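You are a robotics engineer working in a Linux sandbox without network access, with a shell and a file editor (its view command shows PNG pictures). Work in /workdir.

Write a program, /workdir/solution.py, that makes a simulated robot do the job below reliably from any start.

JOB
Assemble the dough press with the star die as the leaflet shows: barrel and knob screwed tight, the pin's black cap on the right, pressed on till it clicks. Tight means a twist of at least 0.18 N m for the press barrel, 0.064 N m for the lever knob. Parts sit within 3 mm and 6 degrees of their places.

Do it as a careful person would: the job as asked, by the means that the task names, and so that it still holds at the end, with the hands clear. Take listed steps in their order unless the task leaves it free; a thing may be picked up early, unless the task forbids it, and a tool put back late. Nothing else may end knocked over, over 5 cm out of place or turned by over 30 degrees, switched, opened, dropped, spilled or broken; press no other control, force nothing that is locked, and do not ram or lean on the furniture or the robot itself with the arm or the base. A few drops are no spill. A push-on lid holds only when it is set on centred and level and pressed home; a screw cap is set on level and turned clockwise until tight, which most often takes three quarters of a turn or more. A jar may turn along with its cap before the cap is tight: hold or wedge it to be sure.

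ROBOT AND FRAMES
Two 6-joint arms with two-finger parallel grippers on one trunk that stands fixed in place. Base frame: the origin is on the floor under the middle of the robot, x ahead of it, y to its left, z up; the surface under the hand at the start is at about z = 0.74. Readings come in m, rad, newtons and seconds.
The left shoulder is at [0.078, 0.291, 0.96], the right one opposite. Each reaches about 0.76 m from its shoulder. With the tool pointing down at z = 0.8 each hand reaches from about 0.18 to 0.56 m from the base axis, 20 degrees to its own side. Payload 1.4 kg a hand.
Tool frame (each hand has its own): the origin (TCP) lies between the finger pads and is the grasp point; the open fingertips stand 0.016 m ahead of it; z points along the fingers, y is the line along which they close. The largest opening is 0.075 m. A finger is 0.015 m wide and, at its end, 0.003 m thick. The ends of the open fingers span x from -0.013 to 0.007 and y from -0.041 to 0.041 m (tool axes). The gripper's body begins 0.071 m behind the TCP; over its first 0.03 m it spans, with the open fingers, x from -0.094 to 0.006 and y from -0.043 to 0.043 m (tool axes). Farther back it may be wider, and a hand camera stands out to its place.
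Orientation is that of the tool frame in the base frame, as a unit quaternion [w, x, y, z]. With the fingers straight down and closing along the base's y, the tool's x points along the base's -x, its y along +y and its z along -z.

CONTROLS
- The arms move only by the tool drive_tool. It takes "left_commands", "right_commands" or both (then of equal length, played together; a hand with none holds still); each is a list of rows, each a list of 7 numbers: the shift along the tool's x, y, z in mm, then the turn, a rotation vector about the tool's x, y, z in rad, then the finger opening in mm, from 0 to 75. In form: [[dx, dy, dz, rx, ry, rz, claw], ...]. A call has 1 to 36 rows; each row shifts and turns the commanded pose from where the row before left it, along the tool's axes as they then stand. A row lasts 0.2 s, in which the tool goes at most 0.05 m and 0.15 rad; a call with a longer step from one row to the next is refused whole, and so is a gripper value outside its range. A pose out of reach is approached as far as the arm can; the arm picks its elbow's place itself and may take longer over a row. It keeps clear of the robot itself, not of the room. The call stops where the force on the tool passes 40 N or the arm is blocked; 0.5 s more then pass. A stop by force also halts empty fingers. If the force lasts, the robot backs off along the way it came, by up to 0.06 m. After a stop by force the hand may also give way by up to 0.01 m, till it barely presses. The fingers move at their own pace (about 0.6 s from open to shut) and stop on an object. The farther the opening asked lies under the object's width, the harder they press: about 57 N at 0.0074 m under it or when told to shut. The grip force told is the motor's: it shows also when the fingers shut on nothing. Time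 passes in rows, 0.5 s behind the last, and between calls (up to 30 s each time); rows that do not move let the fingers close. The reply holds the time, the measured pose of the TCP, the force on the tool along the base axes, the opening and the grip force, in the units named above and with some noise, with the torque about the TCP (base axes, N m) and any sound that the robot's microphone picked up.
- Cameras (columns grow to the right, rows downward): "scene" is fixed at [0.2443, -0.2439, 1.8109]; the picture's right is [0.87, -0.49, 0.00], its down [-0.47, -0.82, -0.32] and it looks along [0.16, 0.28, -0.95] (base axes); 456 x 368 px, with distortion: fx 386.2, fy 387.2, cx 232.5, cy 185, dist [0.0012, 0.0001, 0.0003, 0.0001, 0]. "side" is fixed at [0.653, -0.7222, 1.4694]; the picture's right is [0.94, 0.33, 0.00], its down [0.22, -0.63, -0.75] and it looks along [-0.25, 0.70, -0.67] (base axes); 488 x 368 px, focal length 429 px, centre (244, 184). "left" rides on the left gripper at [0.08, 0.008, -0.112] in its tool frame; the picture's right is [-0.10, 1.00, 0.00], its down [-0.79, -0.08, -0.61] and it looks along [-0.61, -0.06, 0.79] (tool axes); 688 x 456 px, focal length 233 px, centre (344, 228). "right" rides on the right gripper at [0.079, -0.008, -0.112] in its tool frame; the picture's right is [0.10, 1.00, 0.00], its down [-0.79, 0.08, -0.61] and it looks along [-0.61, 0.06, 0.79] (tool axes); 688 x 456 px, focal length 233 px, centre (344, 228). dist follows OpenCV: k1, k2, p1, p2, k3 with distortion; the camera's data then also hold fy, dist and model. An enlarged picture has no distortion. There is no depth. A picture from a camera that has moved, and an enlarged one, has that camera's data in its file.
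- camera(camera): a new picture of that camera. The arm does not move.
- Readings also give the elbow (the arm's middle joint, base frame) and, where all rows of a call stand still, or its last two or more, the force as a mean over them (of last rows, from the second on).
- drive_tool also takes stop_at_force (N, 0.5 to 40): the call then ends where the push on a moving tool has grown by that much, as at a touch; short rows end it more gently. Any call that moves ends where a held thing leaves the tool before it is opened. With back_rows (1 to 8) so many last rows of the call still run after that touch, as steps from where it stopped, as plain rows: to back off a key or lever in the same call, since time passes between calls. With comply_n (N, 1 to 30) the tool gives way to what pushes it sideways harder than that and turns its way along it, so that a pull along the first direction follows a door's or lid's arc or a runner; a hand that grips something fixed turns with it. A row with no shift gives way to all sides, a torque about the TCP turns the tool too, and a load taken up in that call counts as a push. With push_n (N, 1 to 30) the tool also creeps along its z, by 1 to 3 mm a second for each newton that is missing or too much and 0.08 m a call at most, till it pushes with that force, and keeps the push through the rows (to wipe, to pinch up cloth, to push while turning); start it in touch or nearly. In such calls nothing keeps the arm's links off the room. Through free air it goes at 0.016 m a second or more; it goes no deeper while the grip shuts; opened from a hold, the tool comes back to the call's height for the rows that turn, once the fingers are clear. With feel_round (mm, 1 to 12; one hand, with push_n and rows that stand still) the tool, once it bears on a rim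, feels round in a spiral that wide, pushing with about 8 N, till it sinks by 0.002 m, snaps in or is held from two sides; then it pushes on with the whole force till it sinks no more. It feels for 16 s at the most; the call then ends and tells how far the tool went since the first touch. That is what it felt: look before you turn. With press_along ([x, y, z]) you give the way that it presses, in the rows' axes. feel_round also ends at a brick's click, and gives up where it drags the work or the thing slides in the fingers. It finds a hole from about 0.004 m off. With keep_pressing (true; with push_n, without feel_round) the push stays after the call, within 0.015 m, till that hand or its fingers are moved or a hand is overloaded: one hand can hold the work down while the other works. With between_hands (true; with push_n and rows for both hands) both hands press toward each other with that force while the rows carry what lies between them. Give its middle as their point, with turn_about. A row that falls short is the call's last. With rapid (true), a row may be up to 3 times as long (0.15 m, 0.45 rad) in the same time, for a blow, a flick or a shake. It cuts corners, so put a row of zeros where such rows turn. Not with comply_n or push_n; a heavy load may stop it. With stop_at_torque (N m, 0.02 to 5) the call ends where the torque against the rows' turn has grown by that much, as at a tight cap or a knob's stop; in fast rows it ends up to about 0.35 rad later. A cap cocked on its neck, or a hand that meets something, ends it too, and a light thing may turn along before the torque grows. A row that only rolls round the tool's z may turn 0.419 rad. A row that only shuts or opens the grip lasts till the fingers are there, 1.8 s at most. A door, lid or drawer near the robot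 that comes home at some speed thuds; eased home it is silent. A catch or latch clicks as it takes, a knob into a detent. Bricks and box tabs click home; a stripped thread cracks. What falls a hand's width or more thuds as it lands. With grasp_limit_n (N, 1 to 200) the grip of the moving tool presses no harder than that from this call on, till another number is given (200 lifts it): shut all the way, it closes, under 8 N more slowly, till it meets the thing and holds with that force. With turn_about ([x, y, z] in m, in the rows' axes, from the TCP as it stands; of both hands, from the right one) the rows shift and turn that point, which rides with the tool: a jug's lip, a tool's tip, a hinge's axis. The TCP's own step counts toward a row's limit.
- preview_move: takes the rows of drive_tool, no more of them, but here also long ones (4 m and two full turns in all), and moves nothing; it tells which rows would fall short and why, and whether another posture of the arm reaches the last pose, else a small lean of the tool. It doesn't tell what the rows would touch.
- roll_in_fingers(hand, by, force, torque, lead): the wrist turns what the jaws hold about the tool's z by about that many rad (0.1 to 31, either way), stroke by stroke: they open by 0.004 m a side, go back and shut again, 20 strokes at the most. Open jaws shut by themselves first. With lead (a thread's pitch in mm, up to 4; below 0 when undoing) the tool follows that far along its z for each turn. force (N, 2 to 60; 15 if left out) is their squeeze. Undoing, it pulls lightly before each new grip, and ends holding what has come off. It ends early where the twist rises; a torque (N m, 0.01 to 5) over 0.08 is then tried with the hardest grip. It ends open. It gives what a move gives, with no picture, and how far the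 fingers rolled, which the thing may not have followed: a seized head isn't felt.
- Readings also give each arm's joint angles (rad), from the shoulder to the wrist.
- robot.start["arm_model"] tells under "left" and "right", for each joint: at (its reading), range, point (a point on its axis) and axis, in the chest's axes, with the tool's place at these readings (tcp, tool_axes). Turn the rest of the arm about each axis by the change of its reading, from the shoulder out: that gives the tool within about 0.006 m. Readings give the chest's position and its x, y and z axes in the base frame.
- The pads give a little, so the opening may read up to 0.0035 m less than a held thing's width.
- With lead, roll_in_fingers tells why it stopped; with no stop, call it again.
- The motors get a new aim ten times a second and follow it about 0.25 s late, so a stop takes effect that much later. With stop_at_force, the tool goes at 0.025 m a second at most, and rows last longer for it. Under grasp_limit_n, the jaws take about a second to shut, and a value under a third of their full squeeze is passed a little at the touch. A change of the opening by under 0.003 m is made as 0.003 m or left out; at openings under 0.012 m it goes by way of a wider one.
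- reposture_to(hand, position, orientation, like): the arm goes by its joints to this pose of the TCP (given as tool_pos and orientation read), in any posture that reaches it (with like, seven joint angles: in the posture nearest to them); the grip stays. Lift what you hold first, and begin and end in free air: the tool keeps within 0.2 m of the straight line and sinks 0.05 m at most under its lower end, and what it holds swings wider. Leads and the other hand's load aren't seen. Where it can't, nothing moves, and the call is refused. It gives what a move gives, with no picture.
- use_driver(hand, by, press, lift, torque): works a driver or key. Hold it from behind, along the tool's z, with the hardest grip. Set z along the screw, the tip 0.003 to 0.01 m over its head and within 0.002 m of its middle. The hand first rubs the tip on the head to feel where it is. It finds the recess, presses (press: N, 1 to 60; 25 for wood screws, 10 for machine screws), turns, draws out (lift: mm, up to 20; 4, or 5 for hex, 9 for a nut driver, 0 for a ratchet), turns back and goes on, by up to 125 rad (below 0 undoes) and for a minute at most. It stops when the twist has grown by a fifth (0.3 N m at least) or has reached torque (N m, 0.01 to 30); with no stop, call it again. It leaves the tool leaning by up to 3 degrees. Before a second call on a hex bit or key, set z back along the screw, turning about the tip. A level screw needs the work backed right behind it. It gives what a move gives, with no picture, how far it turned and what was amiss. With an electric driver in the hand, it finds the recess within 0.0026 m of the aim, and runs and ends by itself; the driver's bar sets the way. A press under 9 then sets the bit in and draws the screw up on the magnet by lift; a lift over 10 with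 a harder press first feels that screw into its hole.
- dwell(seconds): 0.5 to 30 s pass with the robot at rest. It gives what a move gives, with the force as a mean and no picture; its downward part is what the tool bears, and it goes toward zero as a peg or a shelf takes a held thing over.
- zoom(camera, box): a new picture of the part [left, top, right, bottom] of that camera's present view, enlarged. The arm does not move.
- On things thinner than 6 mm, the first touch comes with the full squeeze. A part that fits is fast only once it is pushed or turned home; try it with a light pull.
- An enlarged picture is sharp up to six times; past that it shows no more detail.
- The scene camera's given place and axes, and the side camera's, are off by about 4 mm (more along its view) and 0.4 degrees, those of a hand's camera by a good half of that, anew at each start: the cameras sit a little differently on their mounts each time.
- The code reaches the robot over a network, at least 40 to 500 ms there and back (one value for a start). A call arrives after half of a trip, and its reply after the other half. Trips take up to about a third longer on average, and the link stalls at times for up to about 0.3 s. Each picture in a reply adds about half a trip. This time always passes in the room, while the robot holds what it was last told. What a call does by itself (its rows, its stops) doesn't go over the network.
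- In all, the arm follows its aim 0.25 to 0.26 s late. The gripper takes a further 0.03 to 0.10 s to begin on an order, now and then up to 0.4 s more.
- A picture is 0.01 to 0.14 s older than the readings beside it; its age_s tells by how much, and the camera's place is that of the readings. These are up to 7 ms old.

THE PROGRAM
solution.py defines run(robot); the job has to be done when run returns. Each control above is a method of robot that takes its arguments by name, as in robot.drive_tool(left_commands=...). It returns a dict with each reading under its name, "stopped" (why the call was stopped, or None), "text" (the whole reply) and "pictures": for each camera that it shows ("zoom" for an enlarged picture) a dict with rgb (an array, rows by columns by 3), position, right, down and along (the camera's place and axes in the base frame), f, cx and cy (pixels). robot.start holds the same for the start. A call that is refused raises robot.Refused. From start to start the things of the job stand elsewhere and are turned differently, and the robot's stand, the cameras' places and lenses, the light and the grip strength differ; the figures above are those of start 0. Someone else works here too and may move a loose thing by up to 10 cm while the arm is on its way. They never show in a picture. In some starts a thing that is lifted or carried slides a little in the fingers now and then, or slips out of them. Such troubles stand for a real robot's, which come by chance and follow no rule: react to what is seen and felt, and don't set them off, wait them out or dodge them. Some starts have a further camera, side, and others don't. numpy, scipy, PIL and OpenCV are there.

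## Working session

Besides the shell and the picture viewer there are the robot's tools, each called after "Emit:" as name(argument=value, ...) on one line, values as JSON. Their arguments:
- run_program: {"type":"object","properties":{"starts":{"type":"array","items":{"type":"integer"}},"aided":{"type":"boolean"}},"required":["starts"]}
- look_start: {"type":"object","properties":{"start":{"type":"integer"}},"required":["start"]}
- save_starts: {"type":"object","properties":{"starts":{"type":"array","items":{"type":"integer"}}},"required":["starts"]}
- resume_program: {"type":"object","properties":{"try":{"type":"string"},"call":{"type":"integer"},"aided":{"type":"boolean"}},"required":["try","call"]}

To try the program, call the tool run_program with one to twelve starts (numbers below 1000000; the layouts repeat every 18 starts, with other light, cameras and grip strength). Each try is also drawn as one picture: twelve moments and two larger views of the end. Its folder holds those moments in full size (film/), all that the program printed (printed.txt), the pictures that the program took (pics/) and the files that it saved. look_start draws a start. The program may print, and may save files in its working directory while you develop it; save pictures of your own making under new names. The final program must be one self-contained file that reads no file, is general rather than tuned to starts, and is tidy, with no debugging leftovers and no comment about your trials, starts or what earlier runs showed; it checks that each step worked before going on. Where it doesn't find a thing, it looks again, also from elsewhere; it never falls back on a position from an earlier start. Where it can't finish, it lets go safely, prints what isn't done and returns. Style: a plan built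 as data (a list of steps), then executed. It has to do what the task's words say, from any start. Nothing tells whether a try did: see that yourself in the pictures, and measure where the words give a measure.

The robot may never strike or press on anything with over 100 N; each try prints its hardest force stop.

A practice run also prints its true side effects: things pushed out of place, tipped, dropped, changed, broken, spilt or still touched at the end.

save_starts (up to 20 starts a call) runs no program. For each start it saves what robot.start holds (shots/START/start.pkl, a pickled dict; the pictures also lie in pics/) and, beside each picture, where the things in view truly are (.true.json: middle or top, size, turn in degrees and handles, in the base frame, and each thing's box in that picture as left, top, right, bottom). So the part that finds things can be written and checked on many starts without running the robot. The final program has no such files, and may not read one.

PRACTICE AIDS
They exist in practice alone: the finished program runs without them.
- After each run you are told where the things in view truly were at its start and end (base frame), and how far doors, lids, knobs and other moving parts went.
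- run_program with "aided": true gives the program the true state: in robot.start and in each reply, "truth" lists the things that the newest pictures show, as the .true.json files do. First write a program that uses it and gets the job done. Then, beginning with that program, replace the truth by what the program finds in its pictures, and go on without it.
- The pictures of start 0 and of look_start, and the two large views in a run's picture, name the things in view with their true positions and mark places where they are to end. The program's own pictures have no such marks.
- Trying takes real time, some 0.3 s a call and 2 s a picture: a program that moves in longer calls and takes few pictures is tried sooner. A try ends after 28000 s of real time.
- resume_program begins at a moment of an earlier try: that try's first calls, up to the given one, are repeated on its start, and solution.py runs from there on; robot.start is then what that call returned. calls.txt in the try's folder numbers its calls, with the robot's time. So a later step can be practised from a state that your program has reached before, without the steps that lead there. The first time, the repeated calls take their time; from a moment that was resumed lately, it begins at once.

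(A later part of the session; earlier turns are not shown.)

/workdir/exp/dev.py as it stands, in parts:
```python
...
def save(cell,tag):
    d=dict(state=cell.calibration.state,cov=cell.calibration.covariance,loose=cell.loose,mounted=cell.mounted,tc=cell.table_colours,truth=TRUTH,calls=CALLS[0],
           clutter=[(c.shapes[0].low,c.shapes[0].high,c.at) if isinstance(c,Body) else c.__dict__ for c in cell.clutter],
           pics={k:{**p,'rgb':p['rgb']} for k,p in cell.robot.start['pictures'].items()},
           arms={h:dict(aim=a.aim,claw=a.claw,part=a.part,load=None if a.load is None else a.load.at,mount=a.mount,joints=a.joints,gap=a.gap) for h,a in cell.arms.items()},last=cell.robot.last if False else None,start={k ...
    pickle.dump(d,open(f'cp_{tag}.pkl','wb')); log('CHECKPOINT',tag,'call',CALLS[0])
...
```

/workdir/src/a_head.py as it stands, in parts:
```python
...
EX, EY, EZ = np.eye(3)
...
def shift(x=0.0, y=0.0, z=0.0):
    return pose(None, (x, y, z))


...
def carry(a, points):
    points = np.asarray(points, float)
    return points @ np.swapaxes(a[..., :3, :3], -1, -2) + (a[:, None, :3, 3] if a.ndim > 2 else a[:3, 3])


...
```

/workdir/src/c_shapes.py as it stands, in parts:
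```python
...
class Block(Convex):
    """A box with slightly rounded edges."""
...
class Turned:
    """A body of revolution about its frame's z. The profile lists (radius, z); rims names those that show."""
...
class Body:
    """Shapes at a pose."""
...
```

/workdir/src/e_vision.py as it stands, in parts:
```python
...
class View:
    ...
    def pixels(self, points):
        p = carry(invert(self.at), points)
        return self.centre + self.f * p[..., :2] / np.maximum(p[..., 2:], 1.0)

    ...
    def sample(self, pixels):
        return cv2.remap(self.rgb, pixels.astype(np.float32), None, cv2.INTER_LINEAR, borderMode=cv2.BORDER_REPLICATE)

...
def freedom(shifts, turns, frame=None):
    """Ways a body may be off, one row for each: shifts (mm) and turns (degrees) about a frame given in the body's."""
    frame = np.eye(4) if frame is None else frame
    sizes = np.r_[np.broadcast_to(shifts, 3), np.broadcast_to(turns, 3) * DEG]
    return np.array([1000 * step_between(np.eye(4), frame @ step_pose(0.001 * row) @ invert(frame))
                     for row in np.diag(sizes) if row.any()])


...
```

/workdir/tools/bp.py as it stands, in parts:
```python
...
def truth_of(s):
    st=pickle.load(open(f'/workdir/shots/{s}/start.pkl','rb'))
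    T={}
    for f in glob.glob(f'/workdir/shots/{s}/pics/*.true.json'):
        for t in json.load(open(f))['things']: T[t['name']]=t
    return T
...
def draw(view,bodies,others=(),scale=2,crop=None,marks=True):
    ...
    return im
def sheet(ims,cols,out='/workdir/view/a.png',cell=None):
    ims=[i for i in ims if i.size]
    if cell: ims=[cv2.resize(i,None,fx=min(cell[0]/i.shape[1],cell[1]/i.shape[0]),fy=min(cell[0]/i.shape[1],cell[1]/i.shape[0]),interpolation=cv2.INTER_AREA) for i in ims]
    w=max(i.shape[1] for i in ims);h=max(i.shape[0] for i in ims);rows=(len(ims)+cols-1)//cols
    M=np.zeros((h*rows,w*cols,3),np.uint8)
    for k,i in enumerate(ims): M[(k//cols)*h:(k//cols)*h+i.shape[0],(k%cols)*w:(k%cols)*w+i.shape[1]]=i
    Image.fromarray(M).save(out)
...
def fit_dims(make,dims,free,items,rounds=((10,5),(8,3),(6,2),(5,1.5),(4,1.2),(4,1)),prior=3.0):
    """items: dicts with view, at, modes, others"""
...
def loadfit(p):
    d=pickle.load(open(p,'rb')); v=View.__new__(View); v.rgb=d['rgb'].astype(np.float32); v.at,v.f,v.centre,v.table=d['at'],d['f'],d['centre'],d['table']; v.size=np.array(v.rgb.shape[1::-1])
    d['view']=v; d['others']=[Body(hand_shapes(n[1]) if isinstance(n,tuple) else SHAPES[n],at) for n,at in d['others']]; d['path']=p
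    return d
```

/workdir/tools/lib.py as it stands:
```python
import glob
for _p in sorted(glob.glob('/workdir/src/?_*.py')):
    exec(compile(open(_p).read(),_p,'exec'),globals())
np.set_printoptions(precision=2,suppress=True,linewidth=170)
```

```bash
cd /workdir; cut -c1-170 runs/010_start0/log.txt | tail -n +8; ls runs/010_start0/fits/*.jpg | wc -l
```

```text
[18 36s]    fit 007_stand sup 0.96 cov 0.96 n 310 f 351 moved [ 1.4 -0.8 -1.   0.1 -0.2  0. ] sd [0.3 0.2 0.1 0.1 0.2 0.2]
[19 36s]    fit 008_stand sup 0.75 cov 1.00 n 589 f 1362 moved [-0.1  0.   0.2  0.   0.   0. ] sd [0.2 0.1 0.1 0.  0.  0. ]
[22 44s]    fit 009_stand sup 0.96 cov 0.98 n 345 f 356 moved [-2.   0.5  0.  -0.1 -0.1 -0.1] sd [0.3 0.2 0.1 0.1 0.2 0.2]
[23 44s]    fit 010_stand sup 0.82 cov 0.98 n 591 f 1394 moved [-0.1  0.2  0.1  0.  -0.   0. ] sd [0.2 0.1 0.1 0.  0.  0. ]
[26 52s]    fit 011_stand sup 0.97 cov 0.99 n 214 f 233 moved [-3.6 -0.   0.4 -0.1  0.1  0.1] sd [0.4 0.4 0.4 0.2 0.1 0.2]
[27 52s]    fit 012_stand sup 0.87 cov 0.91 n 815 f 1394 moved [-0.  -1.   0.5  0.1  0.   0. ] sd [0.1 0.1 0.1 0.  0.  0. ]
[29 55s]    fit 013_stand sup 0.81 cov 0.96 n 772 f 345 moved [-2.4 -1.9  0.8 -0.3 -0.2  0.4] sd [0.1 0.2 0.1 0.1 0.1 0.1]
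[30 55s]    fit 014_stand sup 0.61 cov 0.96 n 1168 f 1096 moved [-0.4 -1.  -0.2  0.2  0.   0.1] sd [0.1 0.2 0.  0.  0.  0. ]
[32 58s]    fit 015_stand sup 0.91 cov 0.95 n 541 f 307 moved [-0.   0.3  0.4  0.1  0.   0. ] sd [0.1 0.1 0.2 0.1 0.1 0.1]
[33 58s]    fit 016_stand sup 0.79 cov 0.93 n 873 f 1398 moved [ 0.2  0.4 -0.5  0.1  0.  -0.1] sd [0.1 0.1 0.1 0.  0.  0. ]
[35 62s]    fit 017_stand sup 0.83 cov 0.98 n 489 f 334 moved [ 0.1  0.   1.  -0.4 -0.1  0.4] sd [0.1 0.3 0.1 0.1 0.1 0.1]
[36 62s]    fit 018_stand sup 0.54 cov 0.96 n 567 f 1121 moved [0.1 0.1 0.2 0.1 0.  0. ] sd [0.1 0.3 0.1 0.  0.  0. ]
[36 62s] == die left 0.8448098503083102
[38 66s]    fit 019_die sup 0.93 cov 0.94 n 311 f 697 moved [0.2 3.5 2.7 0.2 0.1 0. ] sd [0.2 0.1 0.2 0.2 0.2 5. ]
[43 76s]    fit 020_die sup 0.79 cov 0.89 n 321 f 699 moved [ 1.  -0.1  1.4  0.3  0.  -0. ] sd [0.3 0.1 0.2 0.2 0.2 0.7]
[43 76s] gap 41.6 in hand vs plan [  -0.71   -1.99    2.84    0.26   -0.43 -165.19]
[45 78s]    fit 021_die sup 0.80 cov 0.91 n 317 f 697 moved [ 0.1 -0.   0.1  0.2 -0.1  0. ] sd [0.3 0.1 0.2 0.2 0.2 0.7]
[47 82s]    fit 022_die sup 0.71 cov 0.73 n 379 f 1394 moved [-1.7  2.3  1.1 -0.7 -0.7  0. ] sd [0.1 0.3 0.  0.2 0.1 1. ]
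[49 85s]    fit 023_die sup 0.70 cov 0.76 n 471 f 1394 moved [-2.9  2.4 -1.6 -0.4 -0.7 -0. ] sd [0.  0.1 0.1 0.1 0.1 1. ]
[52 91s]    fit 024_die sup 0.81 cov 0.91 n 322 f 699 moved [-0.1  0.  -0.  -0.2 -0.  -0. ] sd [0.3 0.1 0.2 0.2 0.2 0.7]
[58 102s]    fit 025_die sup 0.93 cov 0.93 n 322 f 699 moved [-2.3  1.5  2.5  0.1  0.1  0. ] sd [0.2 0.1 0.2 0.2 0.2 5. ]
[59 106s] == cap right 0.845132416988315
[61 108s]    fit 026_cap sup 0.96 cov 0.82 n 171 f 699 moved [ 1.9  4.4 -3.9 -0.2 -0.1  0.1] sd [0.1 0.4 0.4 0.3 0.2 5. ]
[66 117s]    fit 027_cap sup 0.17 cov 0.77 n 169 f 699 moved [-5.1 -0.5  0.4 -0.2  0.1  0.1] sd [0.2 1.  0.5 0.9 0.6 0.7]
[66 117s] gap 21.0 in hand vs plan [  0.79  -6.54   0.75  -0.07  -0.14 -90.07]
[68 120s]    fit 028_cap sup 0.86 cov 0.91 n 166 f 697 moved [-8.2  2.  -1.1  0.7  0.4  0.2] sd [0.1 0.4 0.3 0.6 0.4 0.7]
[70 124s]    fit 029_cap sup 0.60 cov 0.90 n 97 f 1394 moved [ 0.9 -5.9  5.  -1.4 -0.9 -0. ] sd [1.7 0.2 0.2 0.4 0.8 1. ]
[72 126s]    fit 030_cap sup 0.58 cov 0.78 n 176 f 1394 moved [-1.6 -4.9  3.4 -1.4  1.3 -0. ] sd [0.6 0.1 0.3 0.3 0.3 1. ]
[75 132s]    fit 031_cap sup 0.91 cov 0.80 n 166 f 699 moved [-0.  -0.   0.   0.2 -0.1  0. ] sd [0.1 0.4 0.3 0.5 0.4 0.7]
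[80 140s]    fit 032_cap sup 0.95 cov 0.82 n 178 f 697 moved [ 1.7 -4.9 -1.4  0.  -0.  -0.1] sd [0.1 0.4 0.3 0.3 0.2 5. ]
[80 140s] == knob right 0.8301707090597367
[82 143s]    fit 033_knob sup 0.63 cov 0.98 n 104 f 699 moved [ 1.1 -3.2  0.2 -0.   0.   0. ] sd [0.1 0.5 0.4 0.3 0.2 5. ]
[87 153s]    fit 034_knob sup 0.67 cov 0.94 n 126 f 699 moved [-3.6  7.5  4.6  0.2  0.   0. ] sd [0.2 0.7 0.2 2.  0.7 0.7]
[87 153s] gap 33.0 in hand vs plan [-7.26  1.19  5.84  0.17  0.15 89.97]
[89 155s]    fit 035_knob sup 0.71 cov 0.93 n 130 f 699 moved [-0.3  1.2  0.9  0.  -0.   0. ] sd [0.2 0.6 0.2 2.  0.7 0.7]
[91 159s]    fit 036_knob sup 0.42 cov 0.73 n 93 f 1394 moved [ 4.3 -4.2 -1.6  0.1  0.1 -0. ] sd [0.7 0.3 0.1 1.  1.  1. ]
[93 162s]    fit 037_knob sup 0.59 cov 0.78 n 127 f 1168 moved [ 1.9 -3.5 -5.   0.1  0.1 -0. ] sd [0.5 0.3 0.1 1.  1.  1. ]
[96 168s]    fit 038_knob sup 0.69 cov 0.94 n 128 f 697 moved [ 0.2 -0.3 -0.2 -0.   0.  -0. ] sd [0.2 0.6 0.2 2.  0.7 0.7]
[101 176s]    fit 039_knob sup 0.62 cov 0.97 n 110 f 699 moved [  0.8 -11.3   1.   -0.    0.    0. ] sd [0.1 0.5 0.4 0.3 0.2 5. ]
[101 176s] == piston right 0.7776353508199766
[103 179s]    fit 040_piston sup 0.76 cov 0.87 n 317 f 625 moved [ 3.9  0.1 -0.6 -0.4 -0.4 -0.1] sd [0.1 0.2 0.3 0.2 0.1 5. ]
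[107 186s]    fit 041_piston sup 0.62 cov 0.87 n 390 f 677 moved [-6.   1.2 -1.8 -0.8  0.1  0.1] sd [0.1 0.2 0.3 0.3 0.1 0.7]
[107 186s] gap 22.9 in hand vs plan [ -0.44   1.29  -0.55  -0.29   0.58 -74.93]
[109 189s]    fit 042_piston sup 0.72 cov 0.92 n 414 f 694 moved [-0.  -0.3  0.4  0.2 -0.1  0. ] sd [0.1 0.1 0.2 0.2 0.1 0.7]
[111 193s]    fit 043_piston sup 0.19 cov 0.91 n 317 f 781 moved [ 0.8 -2.2  2.3  0.4 -1.3 -0. ] sd [0.6 0.3 0.1 0.3 0.6 1. ]
[113 196s]    fit 044_piston sup 0.22 cov 0.89 n 361 f 725 moved [-2.  -0.4  1.8 -0.3 -0.5 -0. ] sd [0.9 0.1 0.3 0.2 0.6 1. ]
[116 203s]    fit 045_piston sup 0.52 cov 0.88 n 406 f 681 moved [ 0.   0.2 -0.2 -0.1  0.1 -0. ] sd [0.1 0.2 0.3 0.3 0.1 0.7]
[123 216s]    fit 046_piston sup 0.71 cov 0.87 n 328 f 639 moved [ 1.   2.9 -1.3 -0.3 -0.3  0. ] sd [0.1 0.2 0.3 0.2 0.1 5. ]
[124 220s] == pin left 0.8486801597256377
[126 222s]    fit 047_pin sup 0.89 cov 0.90 n 161 f 697 moved [ 0.2  0.2 -2.9  0.  -0.   0.1] sd [0.5 0.3 0.5 0.2 0.2 5. ]
[130 231s]    fit 048_pin sup 0.63 cov 0.69 n 258 f 697 moved [ 1.5 -2.9 -2.8  1.1 -0.7 -0.1] sd [0.8 0.3 0.3 0.2 0.5 0.7]
[130 231s] gap 20.400000000000002 in hand vs plan [ 1.17 -0.86 -3.12  1.11 -0.37 14.78]
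[132 234s]    fit 049_pin sup 0.82 cov 0.70 n 261 f 699 moved [-4.   1.4  0.6  1.1  3.1 -0.1] sd [0.3 0.1 0.2 0.1 0.2 0.7]
[134 238s]    fit 050_pin sup 0.79 cov 0.86 n 265 f 843 moved [ 2.   3.   4.2  0.4 -2.1  0. ] sd [0.1 0.7 0.1 0.4 0.1 1. ]
[136 241s]    fit 051_pin sup 0.82 cov 0.84 n 234 f 706 moved [ 1.1  1.4  5.1 -1.2 -1.5  0. ] sd [0.1 0.8 0.2 0.5 0.1 1. ]
[142 258s] == lever left 0.7571460015134289
[144 261s]    fit 052_lever sup 0.97 cov 0.94 n 442 f 423 moved [ 3.2 -1.7  0.6 -0.2 -0.3 -0.3] sd [0.1 0.2 0.3 0.1 0.2 0. ]
[148 268s]    fit 053_lever sup 0.82 cov 0.93 n 321 f 369 moved [ 1.9  1.6 -2.8  0.8  0.4  0.3] sd [0.1 0.1 0.2 0.1 0.3 0. ]
[148 268s] gap 15.8 in hand vs plan [ 1.95  1.24 -3.35  0.63  0.35  0.07]
[150 271s]    fit 054_lever sup 0.87 cov 0.94 n 334 f 378 moved [-0.1  0.  -0.1 -0.   0.2 -0. ] sd [0.1 0.1 0.2 0.1 0.3 0. ]
[152 275s]    fit 055_lever sup 0.94 cov 0.94 n 263 f 538 moved [ 0.3  1.2  3.5 -0.7 -0.7 -0.4] sd [0.3 0.3 0.1 0.  0.7 0.5]
[154 277s]    fit 056_lever sup 0.95 cov 0.96 n 405 f 565 moved [-0.9  2.1  3.7 -0.6  1.5 -0.4] sd [0.2 0.3 0.1 0.1 0.3 0.4]
[157 284s]    fit 057_lever sup 0.81 cov 0.93 n 322 f 371 moved [-0.1  0.1 -0.1  0.2  0.2  0. ] sd [0.1 0.1 0.2 0.1 0.3 0.1]
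[164 298s]    fit 058_lever sup 0.91 cov 0.94 n 322 f 418 moved [-3.6  0.6 -1.5  0.1  0.1 -1.5] sd [0.1 0.2 0.3 0.1 0.2 0. ]
[165 302s] == barrel right 0.3508564816938524
[167 305s]    fit 059_barrel sup 0.76 cov 0.81 n 382 f 516 moved [ 0.2  1.  -0.6 -0.4  0.1 -0. ] sd [0.2 0.1 0.1 0.1 0.1 0.2]
[172 315s]    fit 060_barrel sup 0.75 cov 0.74 n 521 f 559 moved [-0.2 -0.  -0.9 -1.1  0.4 -0. ] sd [0.1 0.  0.1 0.1 0.1 0.7]
[172 315s] gap 49.099999999999994 in hand vs plan [-1.53  0.1  -1.17 -0.96  0.32 -0.06]
[172 315s] TROUBLE a place is out of reach
[172 315s] real 504.3017954826355
60
```

View /workdir/runs/010_start0/film.png

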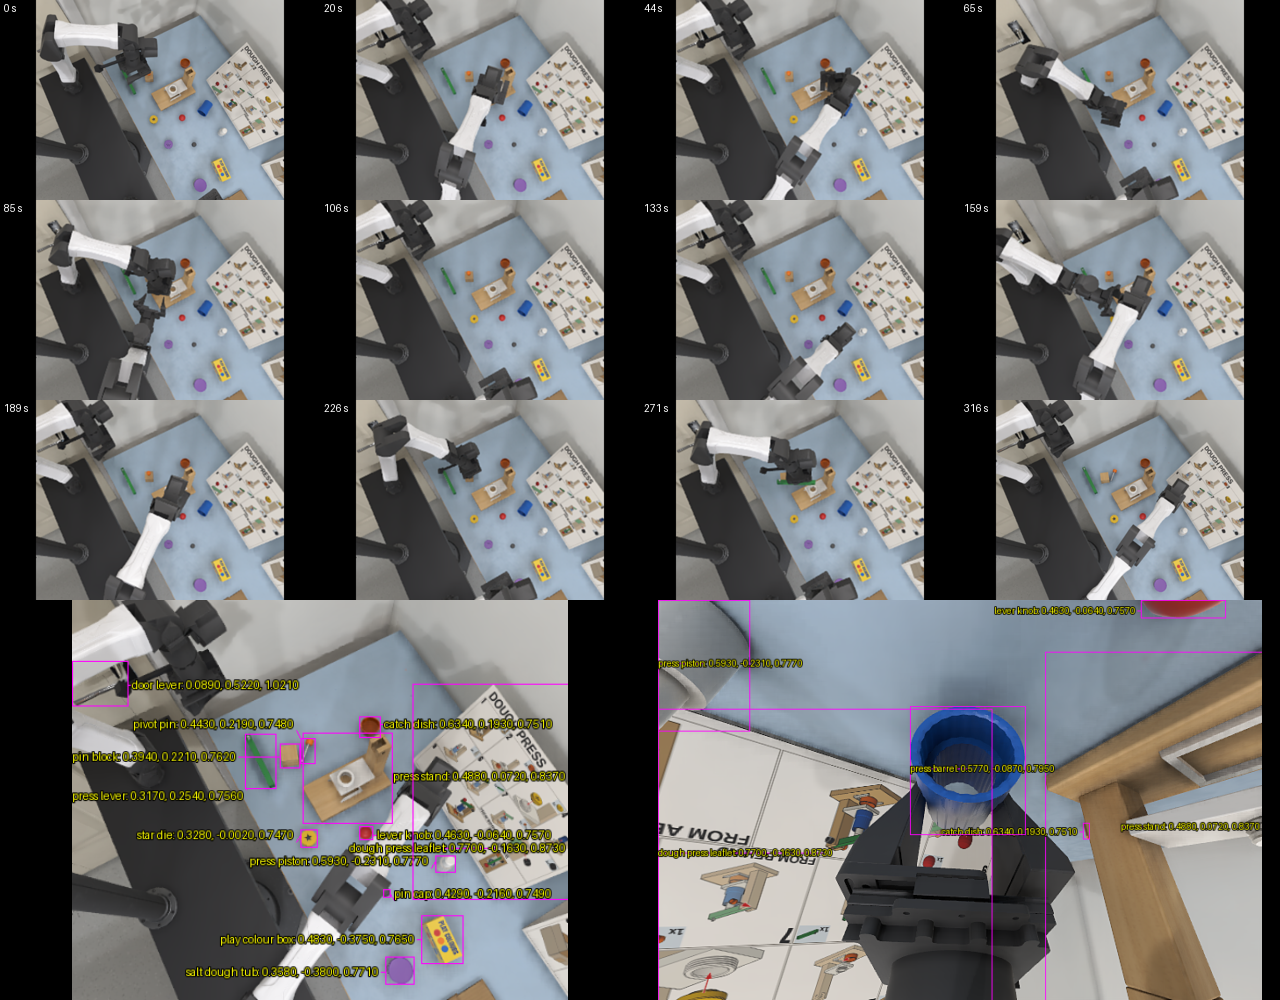

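```bash
cd /workdir; cat > tools/raw.py <<'E'
import sys,pickle,numpy as np,cv2
from PIL import Image
# raw.py cols scale pkl... : raw pictures, gamma lifted
c=int(sys.argv[1]); sc=float(sys.argv[2]); ims=[]
for p in sys.argv[3:]:
    im=pickle.load(open(p,'rb'))['rgb']; im=(255*(im/255.)**0.7).astype(np.uint8); im=cv2.resize(im,None,fx=sc,fy=sc,interpolation=cv2.INTER_AREA if sc<1 else cv2.INTER_CUBIC)
    cv2.putText(im,p.split('/')[-1][:-4],(3,14),0,0.5,(255,255,0),1); ims.append(im)
h,w=ims[0].shape[:2]; M=np.zeros((h*((len(ims)+c-1)//c),w*c,3),np.uint8)
for k,i in enumerate(ims): M[k//c*h:k//c*h+h,k%c*w:k%c*w+w]=i[:h,:w]
Image.fromarray(M).save('/workdir/view/a.png')
E
cd runs/010_start0/fits; python3 /workdir/tools/raw.py 2 1 008*.pkl 010*.pkl 012*.pkl 014*.pkl 016*.pkl 018*.pkl; cp /workdir/view/a.png /workdir/view/b.png;  python3 /workdir/tools/raw.py 3 0.8 022*.pkl 023*.pkl 029*.pkl 030*.pkl 036*.pkl 037*.pkl 043*.pkl 044*.pkl 050*.pkl 051*.pkl 055*.pkl 056*.pkl
```

```text
(no output)
```

View /workdir/view/b.png

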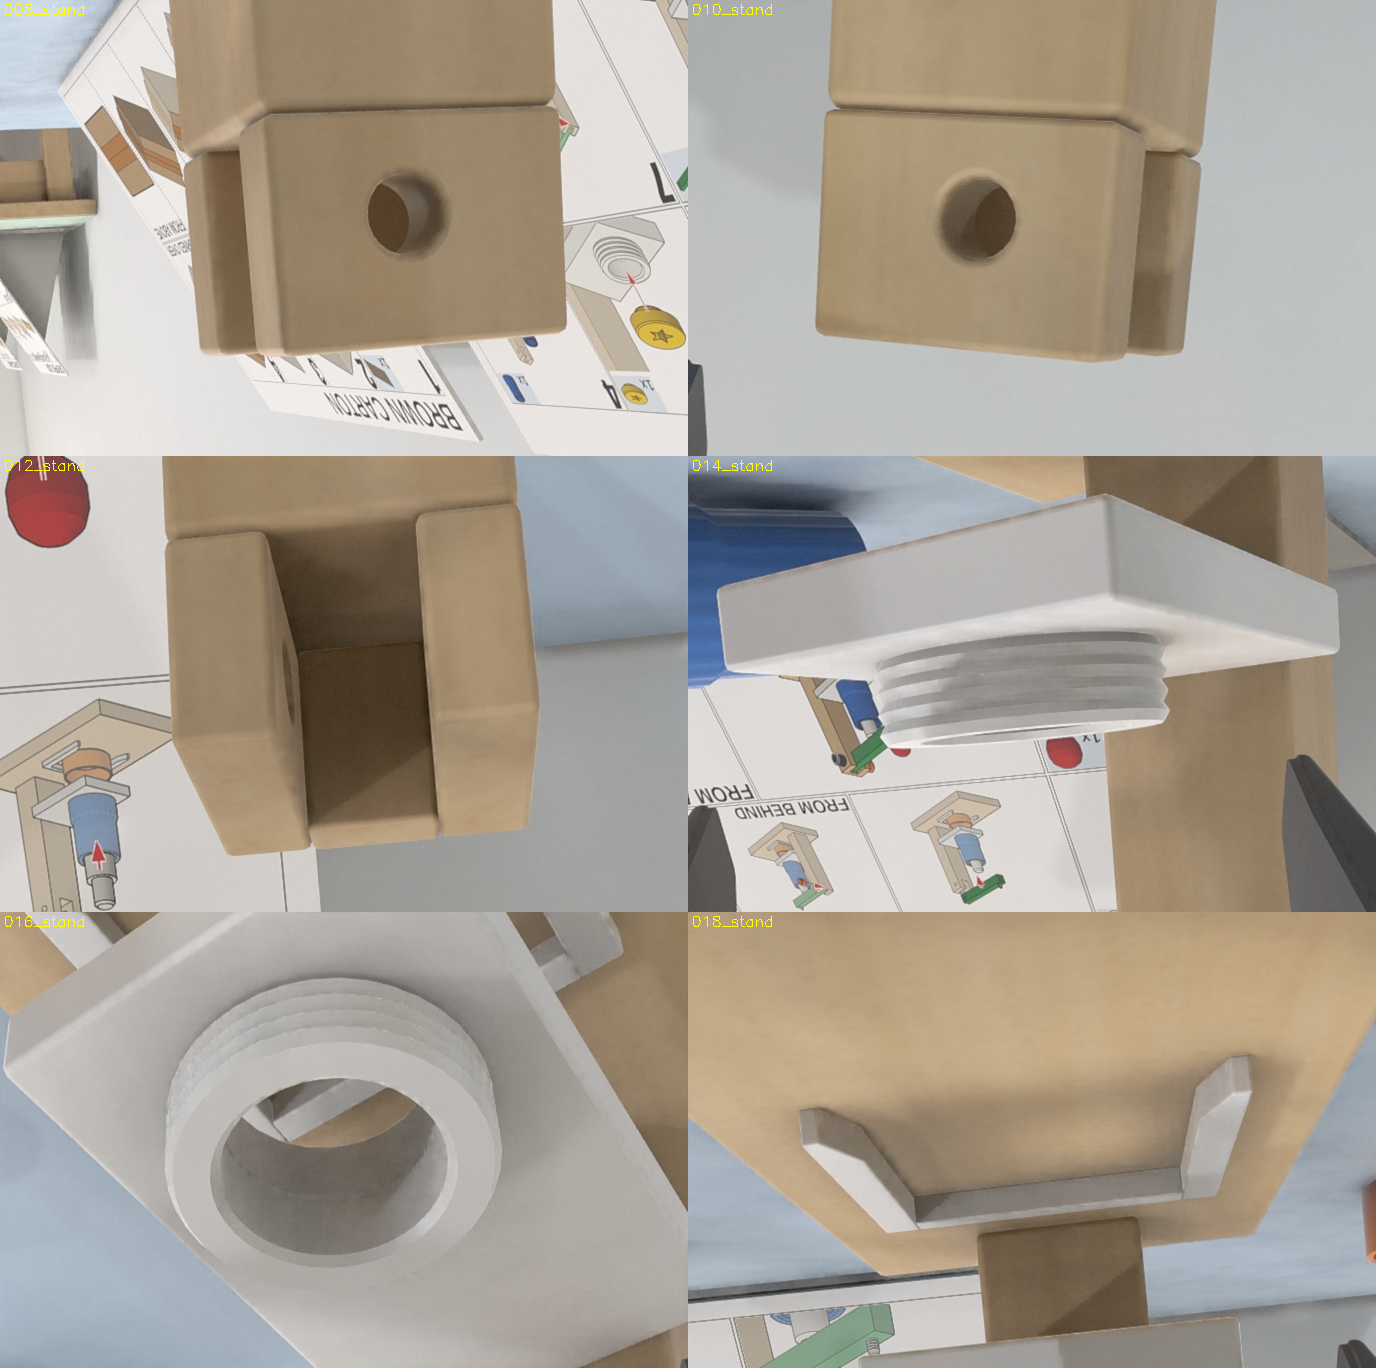

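View /workdir/view/a.png

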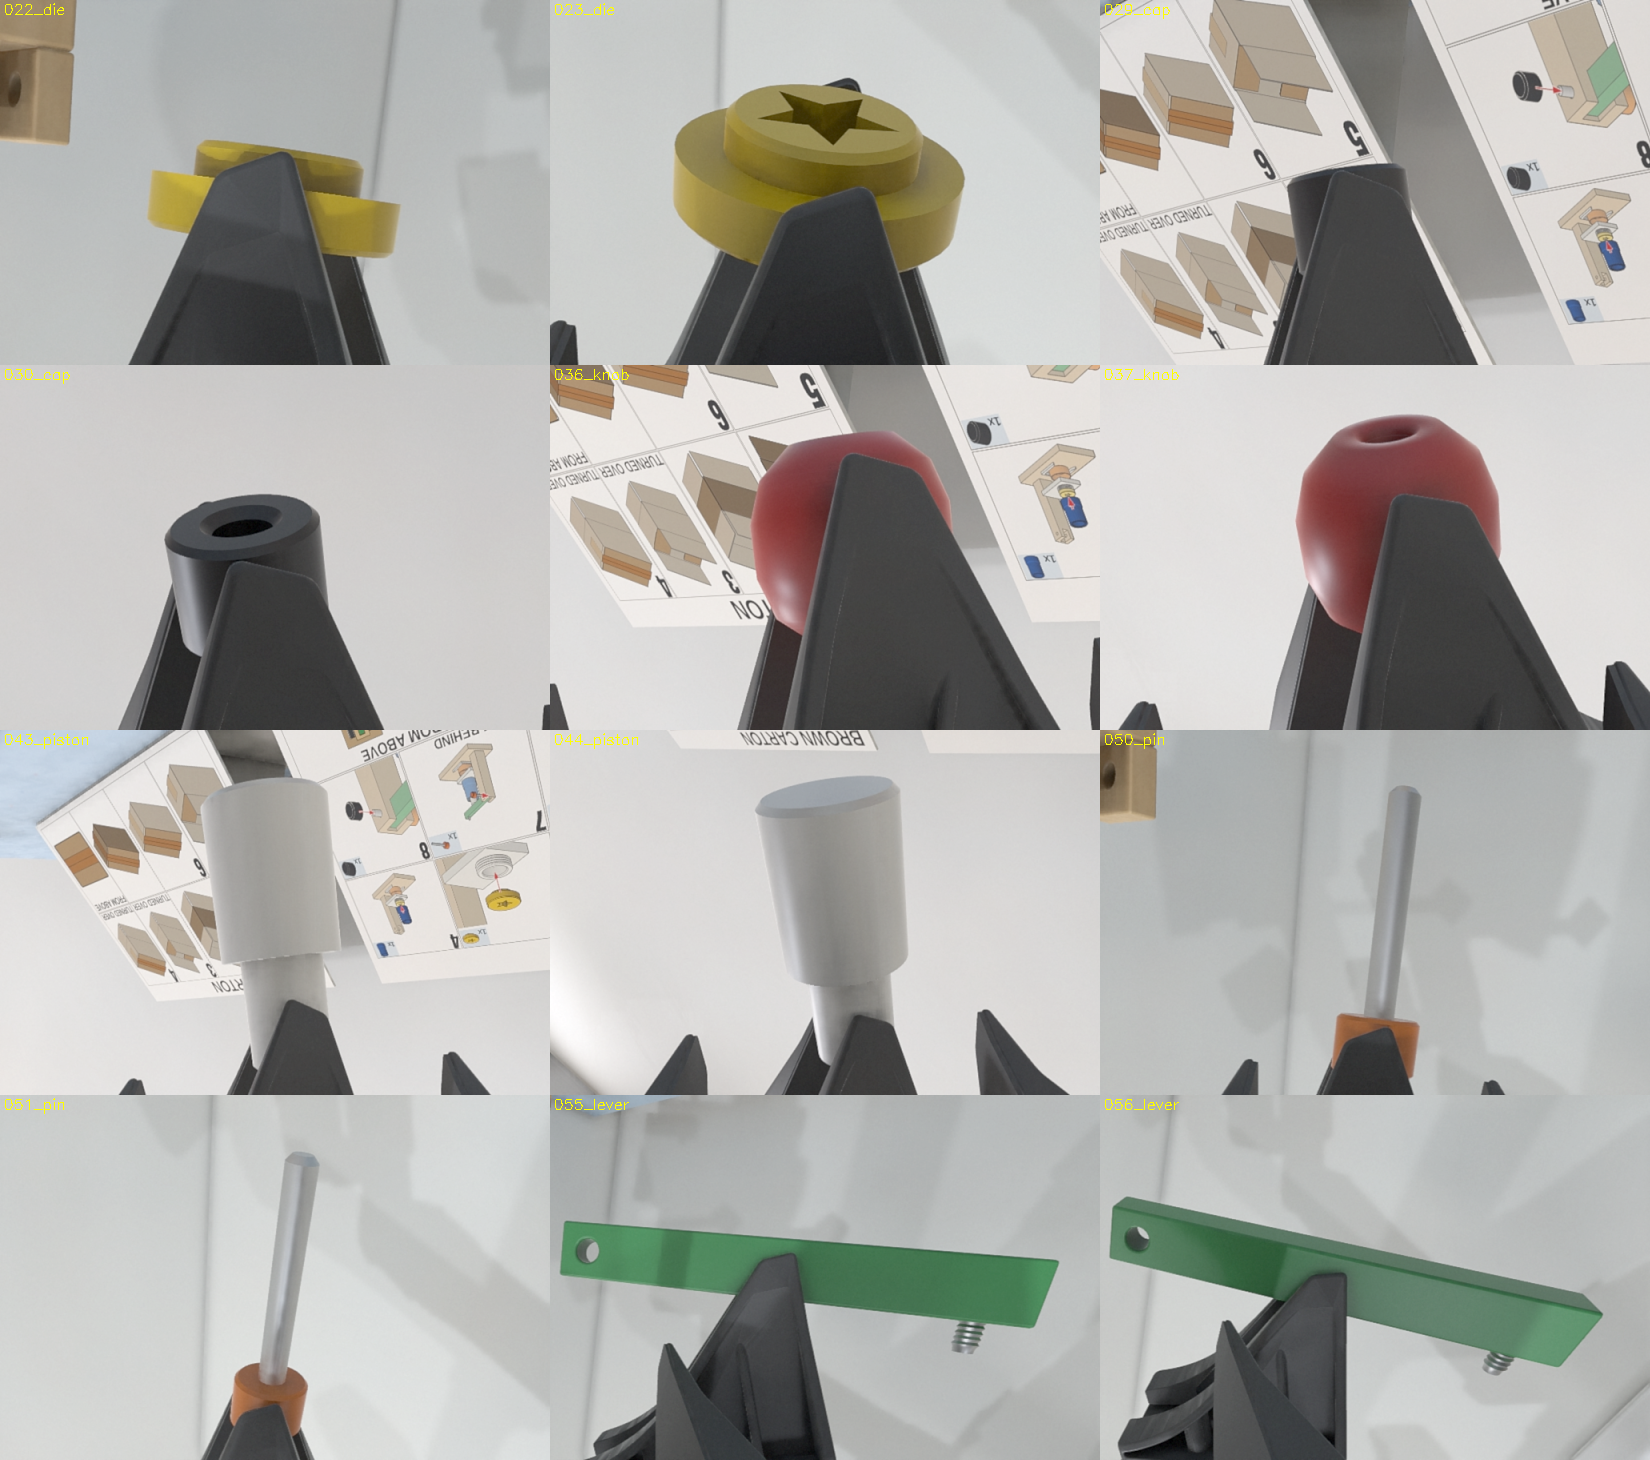

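```bash
cd /workdir; cat > tools/m1.py <<'E'
from bp import *
R='/workdir/runs/010_start0/fits/'
def make(d):
    return [Block("wood", (-55, 55), (-107.5, 107.5), (d['b0'], d['bt']), 2.0),
      Block("wood", (-d['ph'], d['ph']), (d['p0'], d['p1']), (d['bt'], d['sf']), 0.8),
      Block("wood", (-d['ph'], -d['sh']), (d['p0'], d['p1']), (d['sf'], 194),0.8),
      Block("wood", (d['sh'], d['ph']), (d['p0'], d['p1']), (d['sf'], 194),0.8),
      Block("wood", (-d['sh'], d['sh']), (d['bw'], d['p1']), (d['sf'], 194)),
      Block("white", (-d['wh'], d['wh']), (d['w0'], d['p0']), (d['wz0'], d['wz1'])),
      Turned("white", [(d['ni'], d['wz1']), (d['nr'], d['wz1']), (d['nr'], d['nt']), (d['ni'], d['nt'])], shift(y=d['ny']), (2, 3)),
      Block("white", (d['r0'], d['r1']), (-38.5, d['s1']), (d['bt'], d['rz']), plain=True),
      Block("white", (-d['r1'], -d['r0']), (-38.5, d['s1']), (d['bt'], d['rz']), plain=True),
      Block("white", (-d['r0'], d['r0']), (d['s0'], d['s1']), (d['bt'], d['rz']))]
D=dict(b0=3,bt=19.5,ph=20,p0=61,p1=97,sf=169,sh=8.5,bw=89.3,wh=31,w0=-38.7,wz0=61,wz1=72,ni=14.7,nr=21.9,nt=83.7,ny=-7.7,r0=28,r1=34,s0=20,s1=26,rz=25)
if __name__=='__main__':
    items=[]
    for p in sorted(glob.glob(R+'0[01]*_stand.pkl')):
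        d=loadfit(p); items.append(dict(view=d['view'],at=d['result'],modes=freedom(2,1),others=d['others'],path=p))
    d=fit_dims(make,D,['b0','bt','ph','p0','p1','sf','sh','bw','wh','w0','wz0','wz1','ni','nr','nt','ny','s0','s1','rz'],items,rounds=((10,4),(8,3),(6,2),(5,1.5),(4,1.2),(4,1),(4,1),(4,1)))
    pickle.dump((d,[(i['path'],i['at']) for i in items]),open('/workdir/view/stand_fit.pkl','wb'))
    sheet([draw(i['view'],[Body(make(d),i['at'])],i['others'],1) for i in items if i['view'].f[0]>1000],2)
E
cd tools; time python3 m1.py; python3 -c "
from bp import *
T=truth_of(0)
for k,t in T.items(): print(k,{a:b for a,b in t.items() if a not in('box','name')})" | cut -c1-260
```

```text
0.861 {'b0': 3.05, 'bt': 19.3, 'ph': 20.24, 'p0': 61.46, 'p1': 97.09, 'sf': 168.89, 'sh': 8.43, 'bw': 88.74, 'wh': 30.95, 'w0': -38.74, 'wz0': 60.39, 'wz1': 71.69, 'ni': 14.77, 'nr': 21.86, 'nt': 83.8, 'ny': -8.16, 's0': 21.33, 's1': 27.06, 'rz': 25.25}
0.883 {'b0': 3.17, 'bt': 19.5, 'ph': 20.28, 'p0': 61.47, 'p1': 97.01, 'sf': 168.86, 'sh': 8.41, 'bw': 88.6, 'wh': 30.89, 'w0': -38.74, 'wz0': 60.37, 'wz1': 71.79, 'ni': 14.75, 'nr': 21.83, 'nt': 84.04, 'ny': -8.3, 's0': 21.21, 's1': 26.79, 'rz': 25.45}
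0.887 {'b0': 3.08, 'bt': 19.5, 'ph': 20.31, 'p0': 61.5, 'p1': 96.99, 'sf': 168.87, 'sh': 8.41, 'bw': 88.49, 'wh': 30.86, 'w0': -38.69, 'wz0': 60.24, 'wz1': 71.86, 'ni': 14.75, 'nr': 21.83, 'nt': 84.02, 'ny': -8.24, 's0': 21.16, 's1': 26.84, 'rz': 25.61}
0.889 {'b0': 2.99, 'bt': 19.47, 'ph': 20.31, 'p0': 61.51, 'p1': 96.96, 'sf': 168.88, 'sh': 8.41, 'bw': 88.48, 'wh': 30.85, 'w0': -38.64, 'wz0': 60.17, 'wz1': 71.95, 'ni': 14.77, 'nr': 21.85, 'nt': 84.01, 'ny': -8.14, 's0': 21.1, 's1': 26.8, 'rz': 25.66}
0.889 {'b0': 2.83, 'bt': 19.43, 'ph': 20.33, 'p0': 61.59, 'p1': 97.04, 'sf': 168.87, 'sh': 8.43, 'bw': 88.58, 'wh': 30.87, 'w0': -38.63, 'wz0': 60.08, 'wz1': 71.9, 'ni': 14.78, 'nr': 21.87, 'nt': 83.95, 'ny': -8.11, 's0': 21.13, 's1': 26.85, 'rz': 25.61}
0.888 {'b0': 2.7, 'bt': 19.4, 'ph': 20.33, 'p0': 61.65, 'p1': 97.12, 'sf': 168.85, 'sh': 8.45, 'bw': 88.66, 'wh': 30.88, 'w0': -38.62, 'wz0': 60.03, 'wz1': 71.87, 'ni': 14.79, 'nr': 21.89, 'nt': 83.91, 'ny': -8.1, 's0': 21.14, 's1': 26.88, 'rz': 25.58}
0.888 {'b0': 2.64, 'bt': 19.39, 'ph': 20.33, 'p0': 61.67, 'p1': 97.15, 'sf': 168.85, 'sh': 8.46, 'bw': 88.69, 'wh': 30.88, 'w0': -38.62, 'wz0': 60.01, 'wz1': 71.86, 'ni': 14.79, 'nr': 21.89, 'nt': 83.9, 'ny': -8.1, 's0': 21.14, 's1': 26.89, 'rz': 25.56}
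0.888 {'b0': 2.61, 'bt': 19.39, 'ph': 20.34, 'p0': 61.68, 'p1': 97.17, 'sf': 168.84, 'sh': 8.46, 'bw': 88.71, 'wh': 30.88, 'w0': -38.62, 'wz0': 60.0, 'wz1': 71.85, 'ni': 14.8, 'nr': 21.89, 'nt': 83.89, 'ny': -8.11, 's0': 21.14, 's1': 26.9, 'rz': 25.56}
sd {'b0': 0.2, 'bt': 0.12, 'ph': 0.03, 'p0': 0.13, 'p1': 0.17, 'sf': 0.06, 'sh': 0.03, 'bw': 0.23, 'wh': 0.05, 'w0': 0.1, 'wz0': 0.13, 'wz1': 0.12, 'ni': 0.05, 'nr': 0.04, 'nt': 0.12, 'ny': 0.12, 's0': 0.13, 's1': 0.15, 'rz': 0.14}
press stand {'centre': [0.488, 0.072, 0.837], 'size': [0.11, 0.215, 0.194], 'yaw': -90.0, 'tilt': 0, 'foot_top_z': [0.74, 0.934]}
catch dish {'centre': [0.634, 0.193, 0.751], 'size': [0.054, 0.054, 0.022], 'yaw': 121.0, 'tilt': 0, 'foot_top_z': [0.74, 0.762]}
star die {'centre': [0.325, -0.003, 0.747], 'size': [0.043, 0.043, 0.015], 'yaw': 147.0, 'tilt': 0, 'foot_top_z': [0.74, 0.755]}
press piston {'centre': [0.591, -0.231, 0.777], 'size': [0.035, 0.035, 0.075], 'yaw': -70.0, 'tilt': 0, 'foot_top_z': [0.74, 0.815]}
press lever {'centre': [0.308, 0.255, 0.756], 'size': [0.016, 0.168, 0.033], 'yaw': 178.0, 'tilt': 0, 'foot_top_z': [0.74, 0.773]}
pivot pin {'centre': [0.418, 0.215, 0.78], 'size': [0.022, 0.022, 0.07], 'yaw': 63.0, 'tilt': 180, 'foot_top_z': [0.745, 0.815]}
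press barrel {'centre': [0.585, -0.085, 0.766], 'size': [0.054, 0.054, 0.07], 'yaw': 24.0, 'tilt': 93, 'foot_top_z': [0.738, 0.795]}
pin cap {'centre': [0.438, -0.214, 0.749], 'size': [0.022, 0.022, 0.018], 'yaw': -80.0, 'tilt': 0, 'foot_top_z': [0.74, 0.758]}
lever knob {'centre': [0.456, -0.069, 0.757], 'size': [0.034, 0.034, 0.034], 'yaw': 126.0, 'tilt': 0, 'foot_top_z': [0.74, 0.774]}
salt dough tub {'centre': [0.358, -0.38, 0.771], 'size': [0.056, 0.056, 0.063], 'yaw': -78.0, 'tilt': 0, 'foot_top_z': [0.74, 0.803]}
pin block {'centre': [0.418, 0.215, 0.762], 'size': [0.044, 0.044, 0.045], 'yaw': -117.0, 'tilt': 0, 'foot_top_z': [0.74, 0.785]}
brown carton left bottom flap {'centre': [0.323, -0.565, 0.748], 'handles': [[0.296, -0.587, 0.749]], 'moves': 'turns', 'axis': [0.0, -1.0, 0.03], 'pivot': [0.359, -0.565, 0.748], 'now': 0.0, 'shut_open': [90.0, 0.0]}
brown carton front bottom flap {'centre': [0.319, -0.595, 0.742], 'handles': [[0.292, -0.563, 0.742]], 'moves': 'turns', 'axis': [0.0, 1.0, 0.0], 'pivot': [0.355, -0.595, 0.742], 'now': 0.0, 'shut_open': [90.0, 0.0]}
brown carton left wall {'centre': [0.403, -0.565, 0.748], 'moves': 'turns', 'axis': [-1.0, 0.0, 0.0], 'pivot': [0.403, -0.635, 0.749], 'now': 2.0, 'shut_open': [90.0, 0.0]}
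play colour box {'centre': [0.483, -0.375, 0.765], 'size': [0.095, 0.045, 0.05], 'yaw': -97.0, 'tilt': 0, 'foot_top_z': [0.74, 0.79]}
brown carton {'centre': [0.403, -0.595, 0.742], 'size': [0.2, 0.096, 0.004], 'yaw': -90.0, 'tilt': 0, 'foot_top_z': [0.74, 0.743]}
real	0m19.743s
user	0m19.601s
sys	0m0.184s
```

View /workdir/view/a.png

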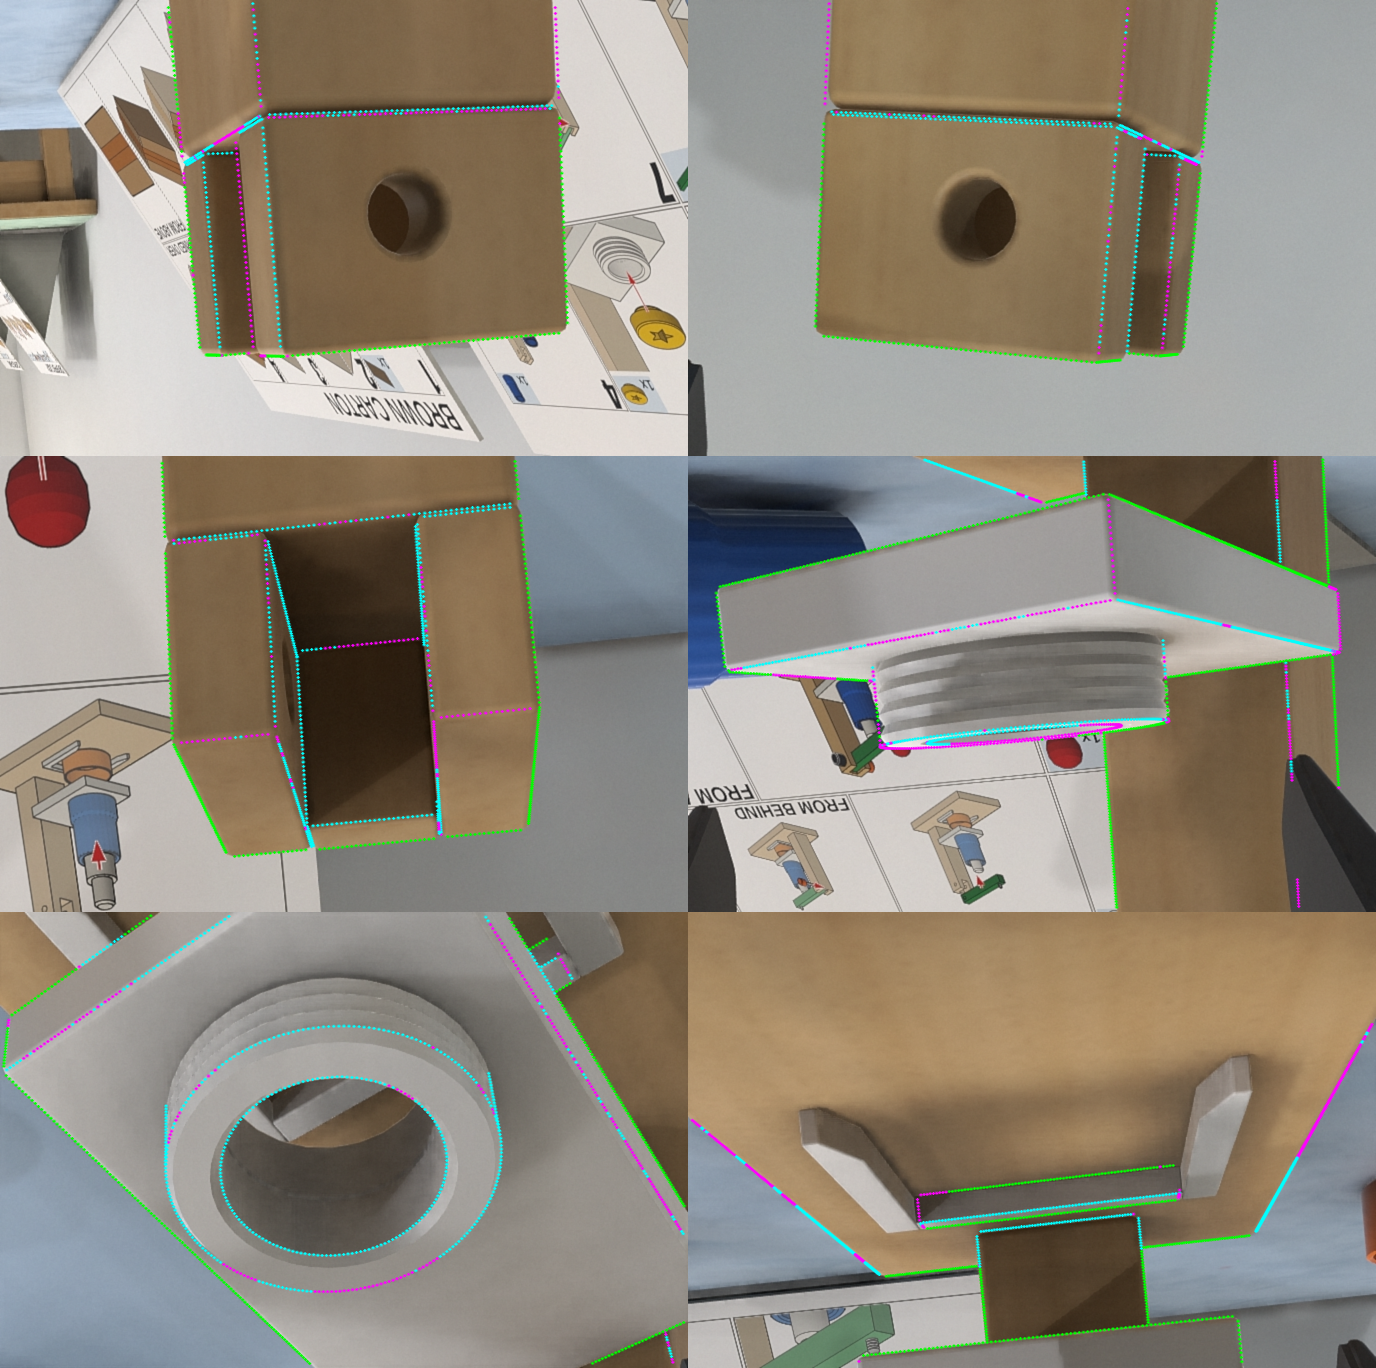

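```bash
cd /workdir/tools; cat > ortho.py <<'E'
from bp import *
def ortho(view,at,origin,u,v,ur,vr,res=12,grid=2,gamma=0.7):
    """resample the picture on the plane origin+u*a+v*b (body frame)"""
    a=np.arange(ur[0],ur[1],1/res); b=np.arange(vr[1],vr[0],-1/res); A,B=np.meshgrid(a,b)
    P=np.array(origin,float)+A[...,None]*np.array(u,float)+B[...,None]*np.array(v,float)
    im=view.sample(view.pixels(carry(at,P.reshape(-1,3))).reshape(*A.shape,2)); im=(255*(im/255)**gamma).astype(np.uint8).copy()
    for k in np.arange(np.ceil(ur[0]/grid)*grid,ur[1],grid):
        x=int((k-ur[0])*res); im[::6,x]=(255,0,0) if k%(5*grid)==0 else (0,0,255); 
        if k%(2*grid)==0: cv2.putText(im,f'{k:g}',(x-8,12),0,0.35,(0,0,0),1)
    for k in np.arange(np.ceil(vr[0]/grid)*grid,vr[1],grid):
        y=min(int((vr[1]-k)*res),im.shape[0]-1); im[y,::6]=(255,0,0) if k%(5*grid)==0 else (0,0,255)
        if k%(2*grid)==0: cv2.putText(im,f'{k:g}',(0,y+4),0,0.35,(0,0,0),1)
    return im
E
cat > m2.py <<'E'
from ortho import *
d,L=pickle.load(open('/workdir/view/stand_fit.pkl','rb')); L={p[-13:-10]:(loadfit(p)['view'],at) for p,at in L}
sheet([ortho(*L['008'],(-20.3,0,0),EY,EZ,(58,100),(164,198)),ortho(*L['010'],(20.3,0,0),EY,EZ,(58,100),(164,198)),
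 ortho(*L['016'],(0,0,84),EX,EY,(-25,25),(-32,16),10),ortho(*L['018'],(0,0,25.6),EX,EY,(-40,40),(-45,30),7,5)],2)
E
python3 m2.py
```

```text
(no output)
```

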